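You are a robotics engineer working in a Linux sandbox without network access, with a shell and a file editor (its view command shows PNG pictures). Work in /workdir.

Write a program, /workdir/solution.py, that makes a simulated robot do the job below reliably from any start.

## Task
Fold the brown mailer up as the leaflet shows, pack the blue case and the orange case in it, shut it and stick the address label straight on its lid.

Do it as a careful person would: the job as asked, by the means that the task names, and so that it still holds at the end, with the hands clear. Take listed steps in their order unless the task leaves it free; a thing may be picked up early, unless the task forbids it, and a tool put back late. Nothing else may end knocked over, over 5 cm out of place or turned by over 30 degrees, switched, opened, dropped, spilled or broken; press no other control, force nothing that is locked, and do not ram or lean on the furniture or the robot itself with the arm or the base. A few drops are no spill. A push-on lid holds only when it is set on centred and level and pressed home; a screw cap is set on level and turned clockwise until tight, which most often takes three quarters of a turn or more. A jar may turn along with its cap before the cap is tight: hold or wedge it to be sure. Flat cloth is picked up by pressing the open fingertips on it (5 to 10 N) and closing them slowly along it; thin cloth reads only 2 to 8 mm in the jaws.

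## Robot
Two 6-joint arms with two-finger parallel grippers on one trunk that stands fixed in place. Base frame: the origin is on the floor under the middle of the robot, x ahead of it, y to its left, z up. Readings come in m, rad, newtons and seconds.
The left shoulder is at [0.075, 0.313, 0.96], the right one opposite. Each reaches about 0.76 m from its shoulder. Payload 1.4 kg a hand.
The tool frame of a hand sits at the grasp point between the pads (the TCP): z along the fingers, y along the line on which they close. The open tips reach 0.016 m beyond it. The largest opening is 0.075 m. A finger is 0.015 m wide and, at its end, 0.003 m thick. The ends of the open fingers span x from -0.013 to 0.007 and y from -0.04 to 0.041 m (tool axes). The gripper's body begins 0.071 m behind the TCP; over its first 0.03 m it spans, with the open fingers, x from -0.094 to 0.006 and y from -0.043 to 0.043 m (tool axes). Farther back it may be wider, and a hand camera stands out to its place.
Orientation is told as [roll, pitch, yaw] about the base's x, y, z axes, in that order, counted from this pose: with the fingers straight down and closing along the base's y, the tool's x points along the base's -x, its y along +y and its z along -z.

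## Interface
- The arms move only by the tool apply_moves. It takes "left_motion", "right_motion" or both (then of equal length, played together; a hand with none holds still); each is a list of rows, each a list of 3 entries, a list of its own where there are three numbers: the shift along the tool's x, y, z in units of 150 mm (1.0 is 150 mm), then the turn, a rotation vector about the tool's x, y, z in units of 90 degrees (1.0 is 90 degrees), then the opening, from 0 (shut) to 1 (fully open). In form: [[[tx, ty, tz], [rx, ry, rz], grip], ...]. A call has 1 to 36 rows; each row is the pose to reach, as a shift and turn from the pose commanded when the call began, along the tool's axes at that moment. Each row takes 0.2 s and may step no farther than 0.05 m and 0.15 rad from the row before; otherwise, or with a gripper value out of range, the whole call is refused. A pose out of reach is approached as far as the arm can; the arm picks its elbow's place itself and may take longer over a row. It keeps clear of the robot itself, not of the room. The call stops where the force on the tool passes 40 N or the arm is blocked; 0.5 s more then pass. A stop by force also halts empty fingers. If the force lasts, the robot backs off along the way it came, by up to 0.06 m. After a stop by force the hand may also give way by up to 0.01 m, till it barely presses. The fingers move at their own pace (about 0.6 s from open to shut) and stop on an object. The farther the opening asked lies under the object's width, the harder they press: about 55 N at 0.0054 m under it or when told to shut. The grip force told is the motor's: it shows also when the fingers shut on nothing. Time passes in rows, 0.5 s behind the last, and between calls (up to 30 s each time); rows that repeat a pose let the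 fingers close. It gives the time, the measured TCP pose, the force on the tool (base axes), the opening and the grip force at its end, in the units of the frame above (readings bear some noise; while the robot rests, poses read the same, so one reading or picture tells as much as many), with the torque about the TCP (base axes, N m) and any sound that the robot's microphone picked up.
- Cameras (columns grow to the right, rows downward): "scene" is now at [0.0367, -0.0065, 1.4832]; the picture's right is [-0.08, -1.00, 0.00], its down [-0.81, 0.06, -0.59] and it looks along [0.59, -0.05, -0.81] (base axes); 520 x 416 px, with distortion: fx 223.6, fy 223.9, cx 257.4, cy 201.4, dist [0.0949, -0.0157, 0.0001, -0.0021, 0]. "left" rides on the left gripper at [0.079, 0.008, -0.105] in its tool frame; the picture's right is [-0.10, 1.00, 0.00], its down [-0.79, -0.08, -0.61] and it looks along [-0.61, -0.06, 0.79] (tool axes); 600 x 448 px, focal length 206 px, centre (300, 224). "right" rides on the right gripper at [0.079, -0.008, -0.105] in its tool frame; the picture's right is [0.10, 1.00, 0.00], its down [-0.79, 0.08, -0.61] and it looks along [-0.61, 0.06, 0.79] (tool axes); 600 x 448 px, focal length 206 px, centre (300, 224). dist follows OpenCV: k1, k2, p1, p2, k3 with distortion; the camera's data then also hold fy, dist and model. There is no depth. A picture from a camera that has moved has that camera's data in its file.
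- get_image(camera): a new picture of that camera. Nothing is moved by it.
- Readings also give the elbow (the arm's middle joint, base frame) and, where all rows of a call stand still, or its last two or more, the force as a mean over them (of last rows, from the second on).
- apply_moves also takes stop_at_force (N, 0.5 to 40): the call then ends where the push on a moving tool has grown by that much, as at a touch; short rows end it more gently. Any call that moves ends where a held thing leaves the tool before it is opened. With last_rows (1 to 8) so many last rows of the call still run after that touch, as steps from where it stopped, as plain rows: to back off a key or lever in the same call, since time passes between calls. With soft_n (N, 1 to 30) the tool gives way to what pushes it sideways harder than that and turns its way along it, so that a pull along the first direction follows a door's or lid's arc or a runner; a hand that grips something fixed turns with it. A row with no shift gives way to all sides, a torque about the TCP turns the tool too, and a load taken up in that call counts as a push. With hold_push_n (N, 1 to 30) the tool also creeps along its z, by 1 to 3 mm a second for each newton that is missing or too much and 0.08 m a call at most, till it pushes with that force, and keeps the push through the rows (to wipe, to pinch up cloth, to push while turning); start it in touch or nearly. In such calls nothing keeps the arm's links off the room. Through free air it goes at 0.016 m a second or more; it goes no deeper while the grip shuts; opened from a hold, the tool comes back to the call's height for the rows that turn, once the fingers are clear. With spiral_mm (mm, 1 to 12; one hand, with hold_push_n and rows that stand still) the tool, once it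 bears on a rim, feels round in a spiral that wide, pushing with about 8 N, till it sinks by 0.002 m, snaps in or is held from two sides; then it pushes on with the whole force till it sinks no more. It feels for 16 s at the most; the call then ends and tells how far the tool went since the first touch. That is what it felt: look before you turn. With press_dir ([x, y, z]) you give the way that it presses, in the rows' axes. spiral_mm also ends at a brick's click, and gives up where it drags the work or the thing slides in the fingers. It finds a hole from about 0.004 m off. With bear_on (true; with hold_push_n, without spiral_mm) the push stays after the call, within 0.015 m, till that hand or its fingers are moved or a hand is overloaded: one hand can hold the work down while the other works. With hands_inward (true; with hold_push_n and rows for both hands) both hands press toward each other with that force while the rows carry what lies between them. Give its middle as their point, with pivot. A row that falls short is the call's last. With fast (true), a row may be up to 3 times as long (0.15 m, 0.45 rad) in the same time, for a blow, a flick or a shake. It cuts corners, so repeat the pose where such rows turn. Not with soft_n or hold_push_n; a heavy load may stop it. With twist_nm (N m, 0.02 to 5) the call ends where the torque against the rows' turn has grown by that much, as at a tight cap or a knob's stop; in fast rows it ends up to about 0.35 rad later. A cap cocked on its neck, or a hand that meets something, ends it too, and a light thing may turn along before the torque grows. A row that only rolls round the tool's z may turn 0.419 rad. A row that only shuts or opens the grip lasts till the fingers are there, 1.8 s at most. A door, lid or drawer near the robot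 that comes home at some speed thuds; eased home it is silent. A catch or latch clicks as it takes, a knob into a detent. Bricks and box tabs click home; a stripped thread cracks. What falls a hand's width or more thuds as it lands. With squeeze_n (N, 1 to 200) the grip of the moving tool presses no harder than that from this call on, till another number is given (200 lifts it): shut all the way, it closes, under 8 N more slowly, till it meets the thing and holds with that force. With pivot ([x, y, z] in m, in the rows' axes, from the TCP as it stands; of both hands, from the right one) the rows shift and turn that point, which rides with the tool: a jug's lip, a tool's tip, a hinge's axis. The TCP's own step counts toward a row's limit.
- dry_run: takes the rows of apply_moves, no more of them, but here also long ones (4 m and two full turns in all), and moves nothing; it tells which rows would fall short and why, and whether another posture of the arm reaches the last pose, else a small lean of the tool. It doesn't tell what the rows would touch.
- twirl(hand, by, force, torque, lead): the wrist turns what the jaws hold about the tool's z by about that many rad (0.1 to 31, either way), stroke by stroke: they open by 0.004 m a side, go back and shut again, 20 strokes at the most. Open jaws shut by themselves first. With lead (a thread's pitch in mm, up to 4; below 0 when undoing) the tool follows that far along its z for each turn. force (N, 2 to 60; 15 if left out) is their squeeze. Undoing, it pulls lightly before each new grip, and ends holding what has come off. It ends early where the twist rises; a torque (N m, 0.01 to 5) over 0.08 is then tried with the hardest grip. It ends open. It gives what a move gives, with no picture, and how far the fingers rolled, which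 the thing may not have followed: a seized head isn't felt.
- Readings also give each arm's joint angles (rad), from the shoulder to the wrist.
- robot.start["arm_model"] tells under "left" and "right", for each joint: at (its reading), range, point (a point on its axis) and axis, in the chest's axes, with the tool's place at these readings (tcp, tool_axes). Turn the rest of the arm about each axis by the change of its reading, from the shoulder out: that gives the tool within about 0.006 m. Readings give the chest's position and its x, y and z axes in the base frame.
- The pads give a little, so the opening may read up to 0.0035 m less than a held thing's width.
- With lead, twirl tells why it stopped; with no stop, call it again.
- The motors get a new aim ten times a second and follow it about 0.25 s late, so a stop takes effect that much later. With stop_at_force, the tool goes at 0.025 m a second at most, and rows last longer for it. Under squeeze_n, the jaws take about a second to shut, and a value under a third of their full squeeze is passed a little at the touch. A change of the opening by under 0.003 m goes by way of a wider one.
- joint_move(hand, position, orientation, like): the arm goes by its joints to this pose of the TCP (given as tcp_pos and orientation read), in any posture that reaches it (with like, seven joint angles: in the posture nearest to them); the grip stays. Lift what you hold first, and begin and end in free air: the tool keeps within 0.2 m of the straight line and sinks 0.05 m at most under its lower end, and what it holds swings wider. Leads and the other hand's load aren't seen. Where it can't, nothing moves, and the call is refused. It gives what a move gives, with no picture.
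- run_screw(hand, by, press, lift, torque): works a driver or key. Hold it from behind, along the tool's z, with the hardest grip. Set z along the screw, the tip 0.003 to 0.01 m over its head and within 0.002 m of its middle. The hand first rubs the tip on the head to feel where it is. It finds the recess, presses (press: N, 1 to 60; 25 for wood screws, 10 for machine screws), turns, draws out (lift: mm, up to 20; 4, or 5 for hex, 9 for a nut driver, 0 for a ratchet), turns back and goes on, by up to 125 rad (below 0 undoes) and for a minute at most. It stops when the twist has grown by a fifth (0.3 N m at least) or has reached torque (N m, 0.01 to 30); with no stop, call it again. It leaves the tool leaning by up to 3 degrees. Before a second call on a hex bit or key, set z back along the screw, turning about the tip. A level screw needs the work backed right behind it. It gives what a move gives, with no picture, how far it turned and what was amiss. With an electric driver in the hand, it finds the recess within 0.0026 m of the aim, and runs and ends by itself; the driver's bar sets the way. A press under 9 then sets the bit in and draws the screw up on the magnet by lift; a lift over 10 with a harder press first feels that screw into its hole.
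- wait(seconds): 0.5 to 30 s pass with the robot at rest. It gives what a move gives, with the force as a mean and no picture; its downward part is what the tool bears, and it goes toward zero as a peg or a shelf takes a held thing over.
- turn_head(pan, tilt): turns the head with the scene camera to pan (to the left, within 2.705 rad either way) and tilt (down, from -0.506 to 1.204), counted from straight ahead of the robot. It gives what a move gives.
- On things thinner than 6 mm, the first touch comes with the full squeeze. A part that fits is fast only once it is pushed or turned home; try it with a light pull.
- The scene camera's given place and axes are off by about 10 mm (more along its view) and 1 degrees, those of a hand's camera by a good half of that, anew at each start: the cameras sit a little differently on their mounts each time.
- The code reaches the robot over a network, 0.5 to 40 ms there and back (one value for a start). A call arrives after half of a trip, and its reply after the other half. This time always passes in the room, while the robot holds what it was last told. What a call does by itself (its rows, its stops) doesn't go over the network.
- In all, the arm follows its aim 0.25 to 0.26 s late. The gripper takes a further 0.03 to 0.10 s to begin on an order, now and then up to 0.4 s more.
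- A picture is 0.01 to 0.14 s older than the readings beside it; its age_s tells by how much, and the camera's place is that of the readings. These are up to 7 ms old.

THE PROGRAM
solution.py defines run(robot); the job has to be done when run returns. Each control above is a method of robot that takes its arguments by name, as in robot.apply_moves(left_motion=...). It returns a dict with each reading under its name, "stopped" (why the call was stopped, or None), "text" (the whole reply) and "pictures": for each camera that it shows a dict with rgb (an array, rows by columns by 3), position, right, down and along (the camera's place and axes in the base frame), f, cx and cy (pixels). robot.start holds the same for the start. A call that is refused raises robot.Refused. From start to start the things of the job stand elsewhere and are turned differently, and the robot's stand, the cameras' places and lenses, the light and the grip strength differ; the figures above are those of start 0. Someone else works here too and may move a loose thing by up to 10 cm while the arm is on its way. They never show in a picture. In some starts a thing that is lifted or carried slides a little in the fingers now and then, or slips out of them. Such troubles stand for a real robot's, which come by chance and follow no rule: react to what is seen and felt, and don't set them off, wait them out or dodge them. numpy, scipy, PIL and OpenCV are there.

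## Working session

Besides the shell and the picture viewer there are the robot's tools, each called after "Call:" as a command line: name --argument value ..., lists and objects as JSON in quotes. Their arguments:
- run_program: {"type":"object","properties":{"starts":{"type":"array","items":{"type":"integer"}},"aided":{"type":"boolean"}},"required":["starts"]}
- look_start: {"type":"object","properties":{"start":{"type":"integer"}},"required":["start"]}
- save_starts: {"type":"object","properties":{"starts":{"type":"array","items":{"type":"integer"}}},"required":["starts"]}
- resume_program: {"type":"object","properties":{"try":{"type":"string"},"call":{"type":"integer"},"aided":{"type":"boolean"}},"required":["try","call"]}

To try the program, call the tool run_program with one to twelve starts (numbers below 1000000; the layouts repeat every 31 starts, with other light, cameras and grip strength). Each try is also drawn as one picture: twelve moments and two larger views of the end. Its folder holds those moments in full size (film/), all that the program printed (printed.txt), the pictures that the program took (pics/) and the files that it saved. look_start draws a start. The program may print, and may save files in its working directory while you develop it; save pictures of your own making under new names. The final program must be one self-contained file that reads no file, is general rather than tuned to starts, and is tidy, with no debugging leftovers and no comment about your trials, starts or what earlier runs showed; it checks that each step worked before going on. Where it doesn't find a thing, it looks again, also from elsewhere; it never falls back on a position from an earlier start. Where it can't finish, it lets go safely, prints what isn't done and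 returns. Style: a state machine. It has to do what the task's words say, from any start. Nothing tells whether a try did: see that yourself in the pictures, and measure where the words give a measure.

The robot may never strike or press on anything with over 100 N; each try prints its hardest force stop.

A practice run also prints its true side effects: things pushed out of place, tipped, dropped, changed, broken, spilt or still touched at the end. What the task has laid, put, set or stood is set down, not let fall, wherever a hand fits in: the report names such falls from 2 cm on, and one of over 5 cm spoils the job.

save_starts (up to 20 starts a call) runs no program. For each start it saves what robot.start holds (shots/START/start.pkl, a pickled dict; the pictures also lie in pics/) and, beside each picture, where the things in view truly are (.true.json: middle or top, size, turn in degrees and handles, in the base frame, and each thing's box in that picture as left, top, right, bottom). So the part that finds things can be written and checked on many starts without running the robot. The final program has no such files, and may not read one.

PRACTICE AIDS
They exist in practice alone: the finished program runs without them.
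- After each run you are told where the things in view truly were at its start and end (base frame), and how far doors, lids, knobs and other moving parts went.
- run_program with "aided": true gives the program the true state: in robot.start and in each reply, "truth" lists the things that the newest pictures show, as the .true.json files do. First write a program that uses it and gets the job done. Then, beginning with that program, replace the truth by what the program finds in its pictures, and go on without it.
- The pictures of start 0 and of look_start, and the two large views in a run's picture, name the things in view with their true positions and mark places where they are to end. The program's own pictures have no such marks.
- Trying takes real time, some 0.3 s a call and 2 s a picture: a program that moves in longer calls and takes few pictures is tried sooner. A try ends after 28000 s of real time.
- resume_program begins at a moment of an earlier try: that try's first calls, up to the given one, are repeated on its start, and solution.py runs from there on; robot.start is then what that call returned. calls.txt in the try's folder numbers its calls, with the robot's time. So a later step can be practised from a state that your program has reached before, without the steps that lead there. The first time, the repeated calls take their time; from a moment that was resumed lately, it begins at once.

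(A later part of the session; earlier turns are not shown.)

```bash
cd /workdir; cat src/f_cell.py; ls runs/127_start110; cat runs/127_start110/log.txt | head -40
```

```text
# ---------------------------------------------------------------- the robot at its table

CASES = ("blue", "orange")
FINGER_ENDS = np.array([[0.005, -0.039, TIP], [0.005, 0.039, TIP]])
SHIFT_PER_WRIST_OFFSET = np.array([0.19, 0, -0.04])
LOOSE = {"x": 0.006, "y": 0.006, "yaw": 3}
ADRIFT = {"x": 0.008, "y": 0.008, "z": 0.012, "yaw": 2, "roll": 3, "pitch": 3}


def lean(tilt, toward):
    """The way that the fingers point when the wrist leans by some degrees toward an azimuth."""
    return rot_z(toward * DEG) @ rot_y(tilt * DEG) @ -EZ


def leanings(tilts, step=20):
    """Tool axes of many kinds, each with how far it leans."""
    return [(tilt, aim(lean(tilt, toward), rot_z(camera * DEG)[:, 0])) for tilt in tilts
            for toward in (range(0, 360, step) if tilt else [0]) for camera in range(0, 360, step)]


def camera_of(picture):
    return np.array(picture["position"], float), np.array([picture["right"], picture["down"], picture["along"]], float).T


class Cell(Rig):
    """The robot together with what it knows of the things on its table."""

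    def __init__(self, robot):
        super().__init__(robot)
        self.mailer = self.bench = self.feeder = self.label = self.scene_camera = None
        self.cases, self.warmth, self.lens = {}, {}, {}
        for hand in HANDS:
            (p, R), (at, axes) = self[hand].read, camera_of(robot.start["pictures"][hand])
            self.lens[hand] = R.T @ (at - p), R.T @ axes

    # ------------------------------------------------------------ going places

    def obstacles(self, but=()):
        things = self.cases | {"feeder": self.feeder, "bench": self.bench}
        return {name: thing for name, thing in things.items() if thing is not None and name not in but}

    def space(self, hand, mailer=None, other=None, but=()):
        return Space(self[hand], self.obstacles(but), None if "mailer" in but else mailer or self.mailer,
                     None if "other arm" in but else other or self[OTHER[hand]].now)

    def run(self, hand, *ways, **options):
        """Lead one hand through waypoints that nothing should stop it on."""
        self.run_both({hand: list(ways)}, **options)

    def run_both(self, paths, **options):
        arrived = self.move(paths, **options)
        for hand, arm in self.arms.items():
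            if arm.goal.grip:
                arm.holds = 0.0
            elif arm.gap < 0.25 * arm.holds:
                arm.holds = 0.0
                raise Slipped("what the %s hand held has slipped out" % hand)
        if not arrived:
            raise Trouble("a move was stopped: %s" % (self.reply["stopped"] or "out of reach"))

    def go(self, hand, way, margin=0.02, **space):
        """Take a hand to a waypoint through free air."""
        space, start = self.space(hand, **space), self[hand].goal
        ways = space.route(start, way, margin) or space.route(start, way, margin / 3) or space.route(start, way, -0.003)
        if not ways:
            raise Trouble("the %s arm finds no clear way" % hand)
        self.run(hand, *ways, step=0.045, turn=0.14)

    def park(self, *hands):
        for hand in hands or HANDS:
            if not self.parked(hand):
                self.go(hand, PARK[hand])

    def parked(self, hand):
        return np.linalg.norm(self[hand].goal.p - PARK[hand].p) < 0.01

    # ------------------------------------------------------------ looking

    def camera_at(self, hand, p, R):
        """Where a hand's camera is when its tool is at a pose."""
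        arm, (at, axes) = self[hand], self.lens[hand]
        return p + R @ (arm.mount_p + arm.mount_R @ at), R @ arm.mount_R @ axes

    def look(self, camera="scene"):
        reply = self.robot.get_image(camera=camera)
        picture = reply["pictures"][camera]
        if camera == "scene":
            p, R = self.scene_camera or camera_of(picture)
        else:
            p, R = self.camera_at(camera, *self[camera].pose)
        view = View(picture, p, R, self.warmth.get(camera), np.vstack([arm_balls(h, self[h].now) for h in HANDS]))
        if view.warmth is None:
            view.warmth = self.warmth[camera] = table_warmth(view)
        dev_view(self, camera, view, reply)  #DEV
        return view

    def peer(self, hand, point, eye):
        """A view of a point, which a hand's camera takes from a place in the room."""
        space, (at, axes) = self.space(hand), self.camera_at(hand, np.zeros(3), np.eye(3))
        options = []
        for _, R in leanings((0, 20, 40, 60)):
            off = np.linalg.norm(unit(point - eye) @ R @ axes - unit([0, -0.5, 1]))
            if off < 0.4:
                options.append((0.02 * off, Way(eye - R @ at, R, 1.0)))
        way, room = best_of(options, lambda way: [space.gap(way)], 0.03)
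        note("peer room %.0f" % (room * 1000))  #DEV
        if room < 0.003:
            raise Trouble("the %s hand has no room to look from" % hand)
        self.go(hand, way)
        return self.look(hand)

    def views(self, point):
        """Views of a place on the table: the scene camera's, and then that of a hand which is free."""
        yield self.look()
        hand = "left" if point[1] > -0.1 else "right"
        if self.parked(hand):
            view = self.peer(hand, point, point + [-0.13, SIDE[hand] * 0.06, 0.33])
            self.park(hand)
            yield view

    def find_blank(self, view, free):
        """Look for the flat blank anywhere on the table."""
        rough, _ = search(view, Mailer(x=0.42), view.evidence("card"), range(0, 360, 6), (0.15, 0.7), (-0.35, 0.4), step=0.005)
        return Fit(rough, [view], free)

    def find_case(self, name, view, x=(0.15, 0.78), y=(-0.35, 0.55)):
        start = Case(x=np.mean(x), y=np.mean(y))
        rough, filled = search(view, start, view.evidence(name), range(0, 180, 12), x, y, height=0.012, step=0.003)
        fit = Fit(rough, [view], {"x": 0.004, "y": 0.004, "yaw": 8}, name)
        note("case", name, "filled %.2f" % filled, fit)  #DEV
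        return fit.thing if filled > 0.15 and fit.count > 12 and fit.share > 0.28 else None

    def find_label(self, view):
        """The white label on the dark feeder, from which it stands out toward the robot."""
        feeder, filled = search(view, Feeder(x=0.5, y=-0.3), view.evidence("dark"), range(0, 90, 10),
                                (self.bench.edge + 0.07, 0.78), (-0.5, 0.1), height=0.05)
        x, y = feeder["x"], feeder["y"]
        rough, bright = search(view, Label(x=x, y=y, z=0.075), view.evidence("bright"), range(-175, 0, 10),
                               (x - 0.07, x), (y - 0.06, y + 0.06), height=0.075, step=0.003)
        fit = Fit(rough, [view], {"x": 0.004, "y": 0.004, "yaw": 6}, "bright")
        note("label filled %.2f %.2f" % (filled, bright), fit)  #DEV
        if filled < 0.05 or bright < 0.25 or fit.share < 0.5:
            raise Trouble("the label isn't to be seen")
        self.set_label(fit.thing)

    def set_label(self, label):
        x, y, _ = label.at(0, 48, 0)
        self.label, self.feeder = label, Feeder(x=x, y=y, yaw=label["yaw"])

    def survey(self, view):
        """Find the cases, the label with its feeder and the rest of what stands on the table."""
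        for name in CASES:
            self.cases[name] = self.find_case(name, view) or self.cases.get(name)
        self.bench = Bench(view, [])
        self.find_label(view)
        things = [thing for thing in (self.mailer, self.feeder, self.label, *self.cases.values()) if thing]
        self.bench = Bench(view, things)

    # ------------------------------------------------------------ learning where the hands and cameras truly are

    def sighting_poses(self, hand, count):
        """Postures as different as can be from which a hand's camera sees much of the blank."""
        space, random = self.space(hand, other=PARK[OTHER[hand]]), np.random.default_rng(1)
        rim, poses = carried(self.mailer.slabs(), *rim_of(self.mailer, 0.03)[:2]), []
        for _ in range(6000):
            tip = self.mailer.at(0, 40, 0) + random.uniform([-0.17, -0.12, 0.07], [0.12, 0.3, 0.17]) * [1, SIDE[hand], 1]
            way = at_tip(tip, aim(lean(random.uniform(0, 70), random.uniform(0, 360)), random.normal(size=3) * [1, 1, 0]), 1.0)
            at, axes = self.camera_at(hand, way.p, way.R)
            x, y, z = ((rim - at) @ axes).T
            seen = (z > 0.08) & (z < 0.4) & (abs(x) < 1.3 * z) & (y > -z) & (y < 0.25 * abs(x) - 0.1 * z)
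            if seen.mean() > 0.5 and space.gap(way) > 0.04:
                poses.append(way)
                if len(poses) == 8 * count:
                    break
        if len(poses) < count:
            raise Trouble("the %s hand finds too few places to look at the blank from" % hand)
        joints = np.array([joints_for(hand, way.p, way.R) for way in poses]) * [1.5, 1, 1, 1, 1.5, 0.7]
        apart = np.linalg.norm(joints[:, None] - joints, axis=2)
        chosen, tour = [apart.sum(1).argmin()], []
        while len(chosen) < count:
            chosen.append(apart[chosen].min(0).argmax())
        while chosen:
            tour.append(min(chosen, key=lambda k: apart[tour[-1], k] if tour else 0))
            chosen.remove(tour[-1])
        return [poses[k] for k in tour]

    def sight_blank(self, view):
        """The pose of a view's camera in the blank's own frame, or None if the blank isn't well seen."""
        m = self.mailer
        rough, _ = search(view, m, view.evidence("card"), range(-9, 10, 3), *around(m, 0.08), step=0.005)
        for start in (m, rough):
            fit = Fit(start, [view], ADRIFT)
            fit = Fit(fit.thing, [view], {name: size / 2 for name, size in ADRIFT.items()})
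            if fit.count > 90 and fit.share > 0.8:
                return fit.thing.own(view.p) / 1000, fit.thing.R.T @ view.R

    def calibrate(self, count=11):
        """Work out the errors of the joints and of the cameras' mounts from many pictures of the flat blank."""
        shots, tips = [], {(hand, finger): [] for hand in HANDS for finger in (0, 1)}
        first = self.sight_blank(self.look())
        for hand in HANDS:
            for way in self.sighting_poses(hand, count):
                self.go(hand, way, margin=0.035)
                view = self.look(hand)
                shots.append([hand, sagged(hand, joints_for(hand, *self[hand].read)), view, None])
                for finger in (0, 1):
                    pixel = fingertip(view.rgb, finger)
                    if pixel is not None:
                        tips[hand, finger].append((pixel - view.centre) / view.focal)
            self.park(hand)
        last = self.sight_blank(self.look())
        if not first or not last or np.linalg.norm(first[0] - last[0]) > 0.012:
            raise Trouble("the blank didn't lie still while it was looked at")
        for _ in range(3):
            for shot in shots:
                hand, q, view, sighting = shot
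                view.p, view.R = self.camera_by_joints(hand, q)
                shot[3] = sighting or self.sight_blank(view)
            self.solve_errors([(hand, q, *sighting) for hand, q, _, sighting in shots if sighting], tips)
            if all(shot[3] for shot in shots):
                break
        note("sightings", [sum(1 for shot in shots if shot[0] == h and shot[3]) for h in HANDS], [len(t) for t in tips.values()])  #DEV
        if not all(tips.values()) or any(sum(1 for shot in shots if shot[0] == h and shot[3]) < 6 for h in HANDS):
            raise Trouble("the hands' cameras saw too little")
        self.scene_camera = self.mailer.at(*last[0] * 1000), self.mailer.R @ last[1]

    def camera_by_joints(self, hand, q):
        p, R = chain(hand, q + self[hand].offsets)[:2]
        return self.camera_at(hand, p + self[hand].shift, R)

    def solve_errors(self, sightings, tips):
        """Fit the blank's place and each arm's joint offsets, shift and camera mount to the sightings and the fingertips."""
        def adopt(values):
            for arm, v in zip(self.arms.values(), values[3:].reshape(2, 15)):
                arm.offsets, arm.shift = v[:6], v[6:9] + v[3] * SHIFT_PER_WRIST_OFFSET
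                arm.mount_p, arm.mount_R = v[9:12], rot(v[12:])
            self.mailer = self.mailer.but(x=values[0], y=values[1], yaw=values[2])

        def misses(values):
            adopt(values)
            out = [(values - usual) / spread]
            for hand, q, at, axes in sightings:
                p, R = self.camera_by_joints(hand, q)
                turn = rotvec(R @ (self.mailer.R @ axes).T)
                out += [(p - self.mailer.at(*at * 1000) + np.cross(turn, -EZ * at[2])) / 0.001, turn / (0.3 * DEG)]
            for (hand, finger), seen in tips.items():
                if seen:
                    p, R = self.camera_at(hand, np.zeros(3), np.eye(3))
                    end = (FINGER_ENDS[finger] - p) @ R
                    out.append((end[:2] / end[2] - np.median(seen, 0)) / 0.0015)
            return np.concatenate(out)

        arm_usual = np.r_[USUAL_OFFSETS, USUAL_SHIFT, np.zeros(6)]
        arm_spread = [0.008, 0.008, 0.012, 0.05, 0.03, 0.04] + [0.004] * 3 + [0.008] * 3 + [0.012] * 3
        usual = np.r_[self.mailer["x"], self.mailer["y"], self.mailer["yaw"], arm_usual, arm_usual]
        spread = np.r_[0.03, 0.03, 3, arm_spread, arm_spread]
        solution = least_squares(misses, usual, x_scale=spread, loss="soft_l1", f_scale=1.5, max_nfev=20)
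        adopt(solution.x)
        note("solved rms %.2f" % np.sqrt(np.mean(solution.fun ** 2)), *[(np.degrees(a.offsets), a.shift * 1e3) for a in self.arms.values()])  #DEV
        for arm in self.arms.values():
            arm.goal = Way(*arm.pose, arm.goal.grip)
at_look_round-4.pkl
at_look_round-6.pkl
at_look_round-8.pkl
at_look_round.pkl
calls.txt
film
film.png
log.txt
pics
printed.txt
solution.py
views.pkl
   0 STATE look_round #0 at None  cpu 1
   7 case blue filled 0.34 <x 365 y 147 yaw 116> n35/0.60 sd 0.8 0.8 1.5
   7 case orange filled 0.40 <x 420 y 316 yaw 5> n45/0.78 sd 0.8 0.7 1.6
   7 label filled -0.28 0.79 <x 414 y -329 z 75 yaw -98> n3/0.05 sd 4.0 2.3 5.4
   7 TROUBLE Trouble("the label isn't to be seen") [('look_round', 2025), ('survey', 1084), ('find_label', 1072)] 
   7 STATE look_round #4 at <x 531 yaw 13 y -115>  cpu 1
   9 case blue filled 0.35 <x 365 y 147 yaw 116> n36/0.62 sd 0.8 0.8 1.5
   9 case orange filled 0.40 <x 420 y 316 yaw 5> n45/0.78 sd 0.8 0.7 1.7
   9 label filled -0.28 0.99 <x 422 y -345 z 75 yaw -77> n4/0.07 sd 3.9 2.5 5.0
   9 TROUBLE Trouble("the label isn't to be seen") [('look_round', 2025), ('survey', 1084), ('find_label', 1072)] 
   9 STATE look_round #6 at <x 531 yaw 13 y -115>  cpu 2
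  10 case blue filled 0.35 <x 365 y 147 yaw 116> n36/0.62 sd 0.8 0.8 1.5
  10 case orange filled 0.40 <x 420 y 316 yaw 5> n45/0.78 sd 0.8 0.7 1.6
  10 label filled -0.28 0.94 <x 410 y -341 z 75 yaw -24> n3/0.05 sd 2.9 3.8 5.4
  10 TROUBLE Trouble("the label isn't to be seen") [('look_round', 2025), ('survey', 1084), ('find_label', 1072)] 
  10 STATE look_round #8 at <x 531 yaw 13 y -115>  cpu 3
  12 case blue filled 0.35 <x 365 y 147 yaw 116> n36/0.62 sd 0.8 0.8 1.5
  12 case orange filled 0.40 <x 420 y 316 yaw 5> n45/0.78 sd 0.8 0.7 1.7
  12 label filled -0.28 1.00 <x 429 y -344 z 75 yaw -97> n2/0.03 sd 2.8 4.0 5.6
  12 TROUBLE Trouble("the label isn't to be seen") [('look_round', 2025), ('survey', 1084), ('find_label', 1072)] 
  12 GAVE UP
  12 DONE 
```

```bash
cd /workdir; cat src/e_see.py; cat dev/lib.py; cat mk.sh fin.sh trb
```

```text
# ---------------------------------------------------------------- finding things in pictures

# For each colour: a strong and a weak channel, and the logarithm of their ratio (per unit of the table's warmth, and beyond).
TINTS = {"card": (0, 2, 1, 0.12), "orange": (0, 1, 0.4, 0.21), "blue": (2, 0, -1, 0.38), "paper": (2, 0, -1, -0.15)}


class View:
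    """A picture without its distortion, the place and axes of its camera, and what the arms hide in it."""

    def __init__(self, picture, p, R, warmth=None, arms=()):
        self.p, self.R, self.warmth = p, R, warmth
        self.focal = np.array([picture["f"], picture.get("fy", picture["f"])])
        self.centre = np.array([picture["cx"], picture["cy"]])
        self.rgb = np.float32(picture["rgb"])
        self.size = self.rgb.shape[1::-1]
        if "dist" in picture:
            K = np.array([[self.focal[0], 0, self.centre[0]], [0, self.focal[1], self.centre[1]], [0, 0, 1]])
            maps = cv2.initUndistortRectifyMap(K, np.array(picture["dist"], float), None, K, self.size, cv2.CV_32FC1)
            self.rgb = np.maximum(cv2.remap(self.rgb, *maps, cv2.INTER_CUBIC), 0)
        self.open = np.float32(self.rgb.max(2) > 0)
        for ball in arms:
            depth = self.depth(ball[:3])
            if depth > ball[3] + 0.02:
                radius = (ball[3] + 0.002 + 0.012 * depth) * self.focal[0] * np.linalg.norm(ball[:3] - p) / depth ** 2
                cv2.circle(self.open, tuple(np.int32(self.project(ball[:3]))), int(radius + 1), 0, -1)

    def depth(self, points):
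        return (points - self.p) @ self.R[:, 2]

    def project(self, points):
        own = (points - self.p) @ self.R
        return np.clip(own[..., :2] / np.maximum(own[..., 2:], 0.005) * self.focal + self.centre, -3000, 3000)

    @cached_property
    def colour(self):
        """How much more red than blue each pixel holds, how much green beside them, and how bright it is; as logarithms."""
        red, green, blue = cv2.split(np.log(cv2.GaussianBlur(self.rgb, (0, 0), 0.7) + 4))
        return red - blue, green - (red + blue) / 2, green

    @cached_property
    def table_light(self):
        return np.percentile(self.colour[2][abs(self.colour[0] - self.warmth) < 0.04], 70)

    def evidence(self, name):
        """For each pixel, how much it speaks for a thing of a colour."""
        warmth, light = self.colour[0] - self.warmth, self.colour[2] - self.table_light
        if name == "card":
            return np.where((warmth > 0.12) & (warmth < 0.95), 1.0, -1.0)
        if name == "dark":
            return np.where((warmth < -0.22) & (light < -0.5), 1.0, -0.5)
        if name == "bright":
            overexposed = self.rgb[..., 2] > 246
            return np.where(overexposed | (warmth < -0.08) & (light > -0.25), 1.0, -0.5)
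        return np.where((self.tint(name) > 8) & (light > -1.7), 1.0, 0.0)

    def tint(self, name):
        """A picture that is above zero on things of a colour, and blends evenly across their edges."""
        channels = cv2.split(self.rgb + 4)
        if name == "bright":
            return (channels[1] - 0.65 * np.exp(self.table_light)) / 4
        strong, weak, share, beyond = TINTS[name]
        ratio = np.exp((share * self.warmth + beyond) / 2)
        return channels[strong] / ratio - channels[weak] * ratio

    def outline(self, thing):
        """A mask of what a thing would cover."""
        mask = np.zeros(self.size[::-1], np.uint8)
        for R, t, outline, thickness in thing.slabs():
            faces = np.vstack([outline + EZ * thickness / 2, outline - EZ * thickness / 2]) @ R.T + t
            cv2.fillConvexPoly(mask, cv2.convexHull(np.int32(self.project(faces) * 16)), 1, cv2.LINE_8, 4)
        return mask

    def filling(self, thing, colour="card"):
        """By how many pixels a colour outweighs others in a thing's outline."""
        return np.sum(self.outline(thing) * self.evidence(colour) * self.open)


def sample(image, pixels):
    pixels = np.float32(pixels)
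    rows = pixels.reshape(-1, pixels.shape[-2], 2)
    return cv2.remap(np.float32(image), rows[..., 0], rows[..., 1], cv2.INTER_LINEAR).reshape(pixels.shape[:-1])


def plan_grid(x, y, z, step):
    """Points of a level grid over two ranges."""
    X, Y = np.meshgrid(np.arange(*x, step), np.arange(*y, step), indexing="ij")
    return np.stack([X, Y, np.full_like(X, z)], -1)


def table_warmth(view):
    """The table's colour: the shade that is most common along with that of the card, which is a fixed step warmer."""
    pixels = view.project(plan_grid((0.25, 0.68), (-0.3, 0.35), TABLE, 0.004))
    warmth, _, light = (sample(channel, pixels) for channel in view.colour)
    warmth = warmth[(sample(view.open, pixels) > 0.99) & (light > 4.3)]
    shades = np.arange(-0.1, 0.45, 0.01)
    share = [np.mean(abs(warmth - w) < 0.03) * (np.mean(abs(warmth - w - 0.235) < 0.04) + 0.02) for w in shades]
    return float(np.median(warmth[abs(warmth - shades[np.argmax(share)]) < 0.05]))


def around(thing, reach):
    """The ranges of x and y within some reach of a thing."""
    return [(thing[axis] - reach, thing[axis] + reach) for axis in "xy"]


def search(view, thing, evidence, turns, x, y, height=0.0, step=0.004):
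    """Try a thing at all places of two ranges and at some turns: the best one, and how well the evidence fills it."""
    reach = max(np.linalg.norm(outline @ R.T + t - thing.middle, axis=1).max() for R, t, outline, _ in thing.slabs()) + 0.03
    n = int(reach / step)
    grid = plan_grid((x[0] - n * step, x[1] + n * step), (y[0] - n * step, y[1] + n * step), TABLE + height, step)
    field = sample(evidence * view.open, view.project(grid))
    near = view.project(plan_grid((-n - 0.01, n), (-n - 0.01, n), 0, 1) * step + [thing["x"], thing["y"], TABLE + height])
    best = (-np.inf, thing, 0.0)
    for turn in turns:
        turned = thing.but(yaw=thing["yaw"] + turn)
        shape = sample(view.outline(turned), near)
        score = cv2.matchTemplate(field, shape, cv2.TM_CCORR)
        i, j = np.unravel_index(score.argmax(), score.shape)
        if score[i, j] > best[0]:
            best = score[i, j], turned.but(x=grid[i + n, j + n, 0], y=grid[i + n, j + n, 1]), score[i, j] / max(shape.sum(), 1)
    return best[1:]


def rim_of(thing, step=0.004):
    """Points along the rims of a thing's plates: the plate's number, the point and the way that the rim runs there."""
    rim = []
    for i, (_, _, outline, _) in enumerate(thing.slabs()):
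        for a, b in zip(outline, np.roll(outline, -1, 0)):
            n = int(np.linalg.norm(b - a) / step - 0.5)
            rim += [(i, *(a + (b - a) * (k + 1) / (n + 1)), *unit(b - a)) for k in range(n)]
    rim = np.array(rim)
    return np.int32(rim[:, 0]), rim[:, 1:4], rim[:, 4:]


def carried(slabs, index, points):
    """Points of plates, taken into the room."""
    R, t = (np.array([slab[k] for slab in slabs])[index] for k in (0, 1))
    return np.einsum("nij,nj->ni", R, points) + t


def skyline(view, thing, rim):
    """The rim points that a view should show against the background: plate, point, and the outward way in the picture."""
    slabs, (index, points, runs) = thing.slabs(), rim
    half = np.array([slab[3] / 2 for slab in slabs])[index, None] * EZ
    here, ahead, above = (view.project(carried(slabs, index, points + d)) for d in (0, runs * 1e-3, half))
    normal = (ahead - here)[:, ::-1] * [1, -1]
    length = np.linalg.norm(normal, axis=1)
    normal = np.vstack([normal, -normal]) / (np.tile(length, 2)[:, None] + 1e-9)
    index, length = np.tile(index, 2), np.tile(length, 2)
    points = np.tile(points, (2, 1)) + np.tile(half, (2, 1)) * np.sign(np.sum(np.tile(above - here, (2, 1)) * normal, 1))[:, None]
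    room = carried(slabs, index, points)
    probes = view.project(room)[:, None] + normal[:, None] * np.array([2.0, 3.5])[:, None]
    depth = view.depth(room)
    keep = (sample(view.outline(thing), probes).max(1) < 0.3) & (sample(view.open, probes).min(1) > 0.99)
    keep &= (depth > 0.04) & (length * depth > 0.25e-3 * view.focal[0])
    return index[keep], points[keep], normal[keep]


def edge_offsets(tint, view, pixels, normals, spans):
    """How far outward of some pixels a colour ends, and whether it does so clearly."""
    steps = np.arange(-int(spans.max()) - 4, int(spans.max()) + 4.1, 0.5)
    lines = pixels[:, None] + normals[:, None] * steps[:, None]
    profile, free = sample(tint, lines), sample(view.open, lines) > 0.99
    level = gaussian_filter1d(profile, 1.5)
    fall = -gaussian_filter1d(profile, 2.0, order=1)
    crossing = (np.roll(level, 4, 1) > 0) & (np.roll(level, -4, 1) < 0) & np.roll(free, 5, 1) & np.roll(free, -5, 1)
    peak = crossing & (fall >= np.roll(fall, 1, 1)) & (fall > np.roll(fall, -1, 1))
    peak &= (fall > 0.8) & (abs(steps) <= spans[:, None])
    k = np.clip(np.argmax(peak * np.sqrt(abs(fall)) * np.exp(-(steps / spans[:, None]) ** 2), 1), 1, len(steps) - 2)
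    rows = np.arange(len(k))
    a, b, c = fall[rows, k - 1], fall[rows, k], fall[rows, k + 1]
    return steps[k] + 0.25 * np.clip((a - c) / (a - 2 * b + c - 1e-9), -1, 1), peak[rows, k]


class Fit:
    """A thing laid onto its skyline in some views. free tells what may change in its state, and by about how much."""

    def __init__(self, thing, views, free, colour="card"):
        names, prior = list(free), np.array(list(free.values()), float)
        start, rim = np.array([thing[name] for name in names]), rim_of(thing)
        tints = [view.tint(colour) for view in views]
        shift = np.zeros(len(names))
        information = np.eye(len(names))  #DEV
        self.thing, self.count, self.share = thing, 0, 0.0
        for looseness in (1.0, 0.8, 0.55, 0.35, 0.2, 0.1, 0.05, 0.0):
            rows = self._measure(views, tints, rim, names, prior, looseness)
            if not rows:
                break
            slopes, offsets, found, spans, pixel = (np.concatenate(part) for part in zip(*rows))
            move = np.zeros(len(names))
            for tightness in (0.5, 0.35, 0.25, 0.2, 0.2):
                miss = offsets - slopes @ move
                weight = found / (1 + (miss / np.maximum(spans * tightness, np.maximum(0.7 * pixel, 1.2e-3))) ** 2) ** 2
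                weight = weight / np.maximum(spans * tightness, 0.003) ** 2
                information = slopes.T @ (slopes * weight[:, None]) + np.eye(len(names))
                move = np.linalg.solve(information, slopes.T @ (weight * offsets) - shift)
            shift = shift + move
            self.thing = thing.but(dict(zip(names, start + shift * prior)))
            agrees = found & (abs(offsets - slopes @ move) < np.maximum(pixel, 0.002))
            self.count, self.share = int(agrees.sum()), float(agrees.mean())
        self.spread = dict(zip(names, np.sqrt(np.diag(np.linalg.inv(information))) * prior))  #DEV

    def _measure(self, views, tints, rim, names, prior, looseness):
        """For each skyline point, in metres across the view: how it moves with the state and where the edge is seen."""
        thing, rows = self.thing, []
        nudged = [thing.but({name: thing[name] + 0.01 * size}).slabs() for name, size in zip(names, prior)]
        for view, tint in zip(views, tints):
            index, points, normals = skyline(view, thing, rim)
            if len(index):
                room = carried(thing.slabs(), index, points)
                pixels, pixel = view.project(room), view.depth(room) / view.focal[0]
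                moves = [view.project(carried(slabs, index, points)) - pixels for slabs in nudged]
                slopes = np.array([np.sum(move * normals, 1) for move in moves]).T * 100
                spans = np.minimum(np.maximum(2.5, 0.003 / pixel) + 2 * looseness * np.linalg.norm(slopes, axis=1), 45)
                offsets, found = edge_offsets(tint, view, pixels, normals, spans)
                rows.append((slopes * pixel[:, None], offsets * pixel, found, spans * pixel, pixel))
        return rows


def fit_mailer(mailer, view, free, guesses):
    """Lay the mailer onto a view with the likeliest of some folds: where it is believed to be, or else anywhere near."""
    def fitted(m):
        for options in guesses:
            m = max((m.but(folds) for folds in options), key=view.filling)
        return Fit(m, [view], free)

    fit = fitted(mailer)
    for m in [fit.thing] + [mailer.but(folds) for options in guesses[:1] for folds in options[::len(options) // 6 + 1]]:
        if fit.share < 0.7:
            rough, _ = search(view, m, view.evidence("card"), range(-40, 41, 5), *around(mailer, 0.13))
            fit = max(fit, fitted(rough), key=lambda fit: fit.count)
    return fit


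def slit_width(view, box):
    """How wide a dark slit (mm) a view from the left shows between a box's side and its lid."""
    heights = np.arange(25, 78, 0.5)
    points = np.array([[box.at(-85, y, z) for z in heights] for y in range(-30, 11, 5)])
    light = sample(view.colour[2], view.project(points))
    wall = np.median(light[:, heights < 45], axis=1, keepdims=True)
    return 0.5 * np.median(np.sum(light < wall - 0.38, axis=1))


def fingertip(rgb, finger):
    """The pixel of an open fingertip (0 or 1) in a hand's picture, if it stands against an even, bright ground."""
    grey = rgb.mean(2)
    top, left = 150, 190
    part = grey[top:250, left:410]
    dark, bright = np.percentile(part, 5), np.percentile(part[:60], 60)
    mask = cv2.morphologyEx(np.uint8(part < dark + 0.42 * (bright - dark)), cv2.MORPH_OPEN, np.ones((3, 3), np.uint8))
    labels = cv2.connectedComponents(mask)[1]
    roots = labels[-1, 145:205] if finger else labels[-1, 15:80]
    if not roots.any():
        return None
    ys, xs = np.nonzero(labels == np.bincount(roots[roots > 0]).argmax())
    u, v = int(round(xs[ys <= ys.min() + 1].mean())) + left, ys.min() + top
    if ys.min() < 8 or (u > 300) != finger:
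        return None
    patch = grey[v - 6:v + 7, u - 11:u + 12]
    ground = np.r_[patch[1:4, 5:-5].ravel(), patch[3:8, 3:6].ravel(), patch[3:8, -6:-3].ravel()]
    contrast = np.median(ground) - np.percentile(grey[v + 6:v + 12, u - 5:u + 6], 25)
    if ground.std() >= 0.1 * contrast:
        return None
    cover = np.clip((np.median(ground) - patch[:, 4:-4]) / contrast, -0.2, 1)
    width, solid = cover.sum(1), np.clip(cover - 0.15, 0, 1)
    k = np.argmax(width > 2)
    row = k - (width[k] - 2) / (width[k] - width[k - 1])
    return np.array([u + np.interp(row + 2, np.arange(13), solid @ np.arange(-7, 8) / (solid.sum(1) + 1e-9)), v - 6 + row])


class Bench:
    """The table as the scene camera sees it: its near edge, and how far points are from whatever else stands on it."""
    X, Y, STEP = (0.08, 0.98), (-0.8, 0.85), 0.005

    def __init__(self, view, things):
        warmth, green, light = view.colour
        bare = (abs(warmth - view.warmth) < 0.075) & (light > view.table_light - 0.7)
        bare &= abs(green - np.median(green[bare])) < 0.05
        grid = plan_grid(self.X, self.Y, TABLE, self.STEP)
        x, y = grid[..., 0], grid[..., 1]
        wide = cv2.morphologyEx(np.uint8(sample(bare, view.project(grid)) > 0.5), cv2.MORPH_OPEN, np.ones((5, 5), np.uint8))
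        columns = wide.sum(0) > 12
        self.edge = np.median(x[wide.argmax(0), 0][columns & (y[0] < 0.5)]) + 0.008
        on_table = (x > self.edge + 0.012) & (y > y[0][columns].min() + 0.02)
        for thing in things:
            bare |= cv2.dilate(view.outline(thing), np.ones((9, 9), np.uint8)) > 0
        taken = on_table & (sample(bare, view.project(grid)) < 0.5)
        _, labels, stats, _ = cv2.connectedComponentsWithStats(np.uint8(taken))
        taken &= stats[labels, cv2.CC_STAT_AREA] > 5
        self.levels = []
        for height, probes in ((0.018, ()), (0.095, (0.015, 0.03, 0.045)), (0.27, (0.07, 0.1, 0.13, 0.16))):
            for z in probes:
                taken &= sample(~bare * view.open, view.project(grid + EZ * z)) > 0.5
            taken &= (x > self.edge + 0.36) | (height < 0.1)
            self.levels.append((height, self.signed_distance(taken)))

    def signed_distance(self, taken):
        solid = cv2.morphologyEx(np.uint8(taken), cv2.MORPH_CLOSE, np.ones((9, 9), np.uint8))
        outside, inside = (cv2.distanceTransform(mask, cv2.DIST_L2, 5).clip(0, 200) for mask in (1 - solid, solid))
        return (outside - np.maximum(inside - 1, 0)) * self.STEP

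    def distance(self, points):
        rows, columns = self.levels[0][1].shape
        i = np.clip(np.int32((points[:, 0] - self.X[0]) / self.STEP + 0.5), 0, rows - 1)
        j = np.clip(np.int32((points[:, 1] - self.Y[0]) / self.STEP + 0.5), 0, columns - 1)
        out = np.array([(field[i, j], points[:, 2] - TABLE - height) for height, field in self.levels])
        return (np.linalg.norm(np.maximum(out, 0), axis=1) + np.minimum(out.max(1), 0)).min(0)
import sys,os,glob,pickle,json,time
exec(compile(''.join(open(f).read() for f in sorted(glob.glob('/workdir/src/[a-y]_*.py')))+open('/workdir/dev/hooks.py').read().replace("open('log.txt', 'a')","sys.stdout"),'lib','exec'))
def overlay(view,things,scale=1,crop=None):
    im=cv2.resize(np.uint8(np.clip(view.rgb[...,::-1]*(0.7+0.3*view.open[...,None]),0,255)),None,fx=scale,fy=scale,interpolation=cv2.INTER_CUBIC); U=[]
    for t,col in things:
        i,p,n=skyline(view,t,rim_of(t)); u=(view.project(carried(t.slabs(),i,p))+.5)*scale-.5 if len(i) else []; U+=list(u)
        for q in u: cv2.circle(im,tuple(np.int32(q*8)),5,col,-1,cv2.LINE_AA,3)
    if crop and U:
        U=np.array(U); c=(U.min(0)+U.max(0))/2; s=max(np.ptp(U[:,0])/crop[0],np.ptp(U[:,1])/crop[1])*1.25; s=max(s,.6)
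        im=cv2.warpAffine(im,np.array([[1/s,0,crop[0]/2-c[0]/s],[0,1/s,crop[1]/2-c[1]/s]]),crop,flags=cv2.INTER_AREA)
    elif crop: im=cv2.resize(im,crop)
    return im
def sheet(ims,n=5,f='/workdir/my/a.png',names=None):
    ims=[i.copy() for i in ims]
    for i,t in zip(ims,names or []): cv2.putText(i,str(t),(3,14),0,.45,(0,255,0),1)
    while len(ims)%n: ims.append(ims[0]*0)
    cv2.imwrite(f,np.vstack([np.hstack(ims[i:i+n]) for i in range(0,len(ims),n)]))
def rundir(n): return sorted(glob.glob('/workdir/runs/%03d_*'%n[0]+str(n[1]) if isinstance(n,tuple) else '/workdir/runs/%03d_*'%n))[0]
def load_views(d):
    out=[]
    with open(d+'/views.pkl','rb') as f:
        while True:
            try: r=pickle.load(f)
            except EOFError: return out
            v=object.__new__(View); v.__dict__.update(r['view']); v.rgb=np.float32(cv2.imdecode(v.rgb,-1)); v.open=np.float32(cv2.imdecode(v.open,-1)); r['view']=v; out.append(r)
def load_cell(path,cls=None):
    c=object.__new__(cls or globals().get('Job',Cell)); c.__dict__.update(thaw(pickle.load(open(path,'rb')))); return c
#!/bin/bash
# development build: library + hooks + stdin
cd /workdir; cat - > /tmp/exp.py; cat src/[a-y]_*.py dev/hooks.py /tmp/exp.py > solution.py; python -c "compile(open('solution.py').read(),'s','exec')"
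#!/bin/bash
# final build
cd /workdir; (cat src/[a-y]_*.py | grep -v '#DEV$'; printf '\n\ndef run(robot):\n    Job(robot).work()\n') > ${1:-solution.py}
python dev/lint.py ${1:-solution.py}
#!/bin/bash
# usage: tr RUN : troubles of a batch
for d in $(ls -d /workdir/runs/$1_start* | sort -t t -k3 -n); do echo "== ${d##*start}: $(grep -E "DONE|FAIL|GAVE" $d/log.txt | cut -c1-160 | tr '\n' ' ') $(grep -h "true label" $d/log.txt | tail -1 | cut -c11-)"; grep -h "TROUBLE" $d/log.txt | sed -E "s/\('(run|run_both|move|_play)', [0-9]+\),? ?//g; s/\] .*//; s/TROUBLE (Trouble)?//; s/[()']//g; s/, [0-9]+//g" | cut -c1-130; done
```

```bash
cd /workdir; ls runs/127_start110/pics; python3 - <<'E'
import cv2,glob
f=sorted(glob.glob('runs/127_start110/pics/*scene.png'))[-1]
im=cv2.imread(f); cv2.imwrite('my/a.png',cv2.resize(im,None,fx=2,fy=2,interpolation=cv2.INTER_CUBIC))
E
```

```text
000_left.json
000_left.png
000_right.json
000_right.png
000_scene.json
000_scene.png
005_scene.json
005_scene.png
007_scene.json
007_scene.png
009_scene.json
009_scene.png
011_scene.json
011_scene.png
```

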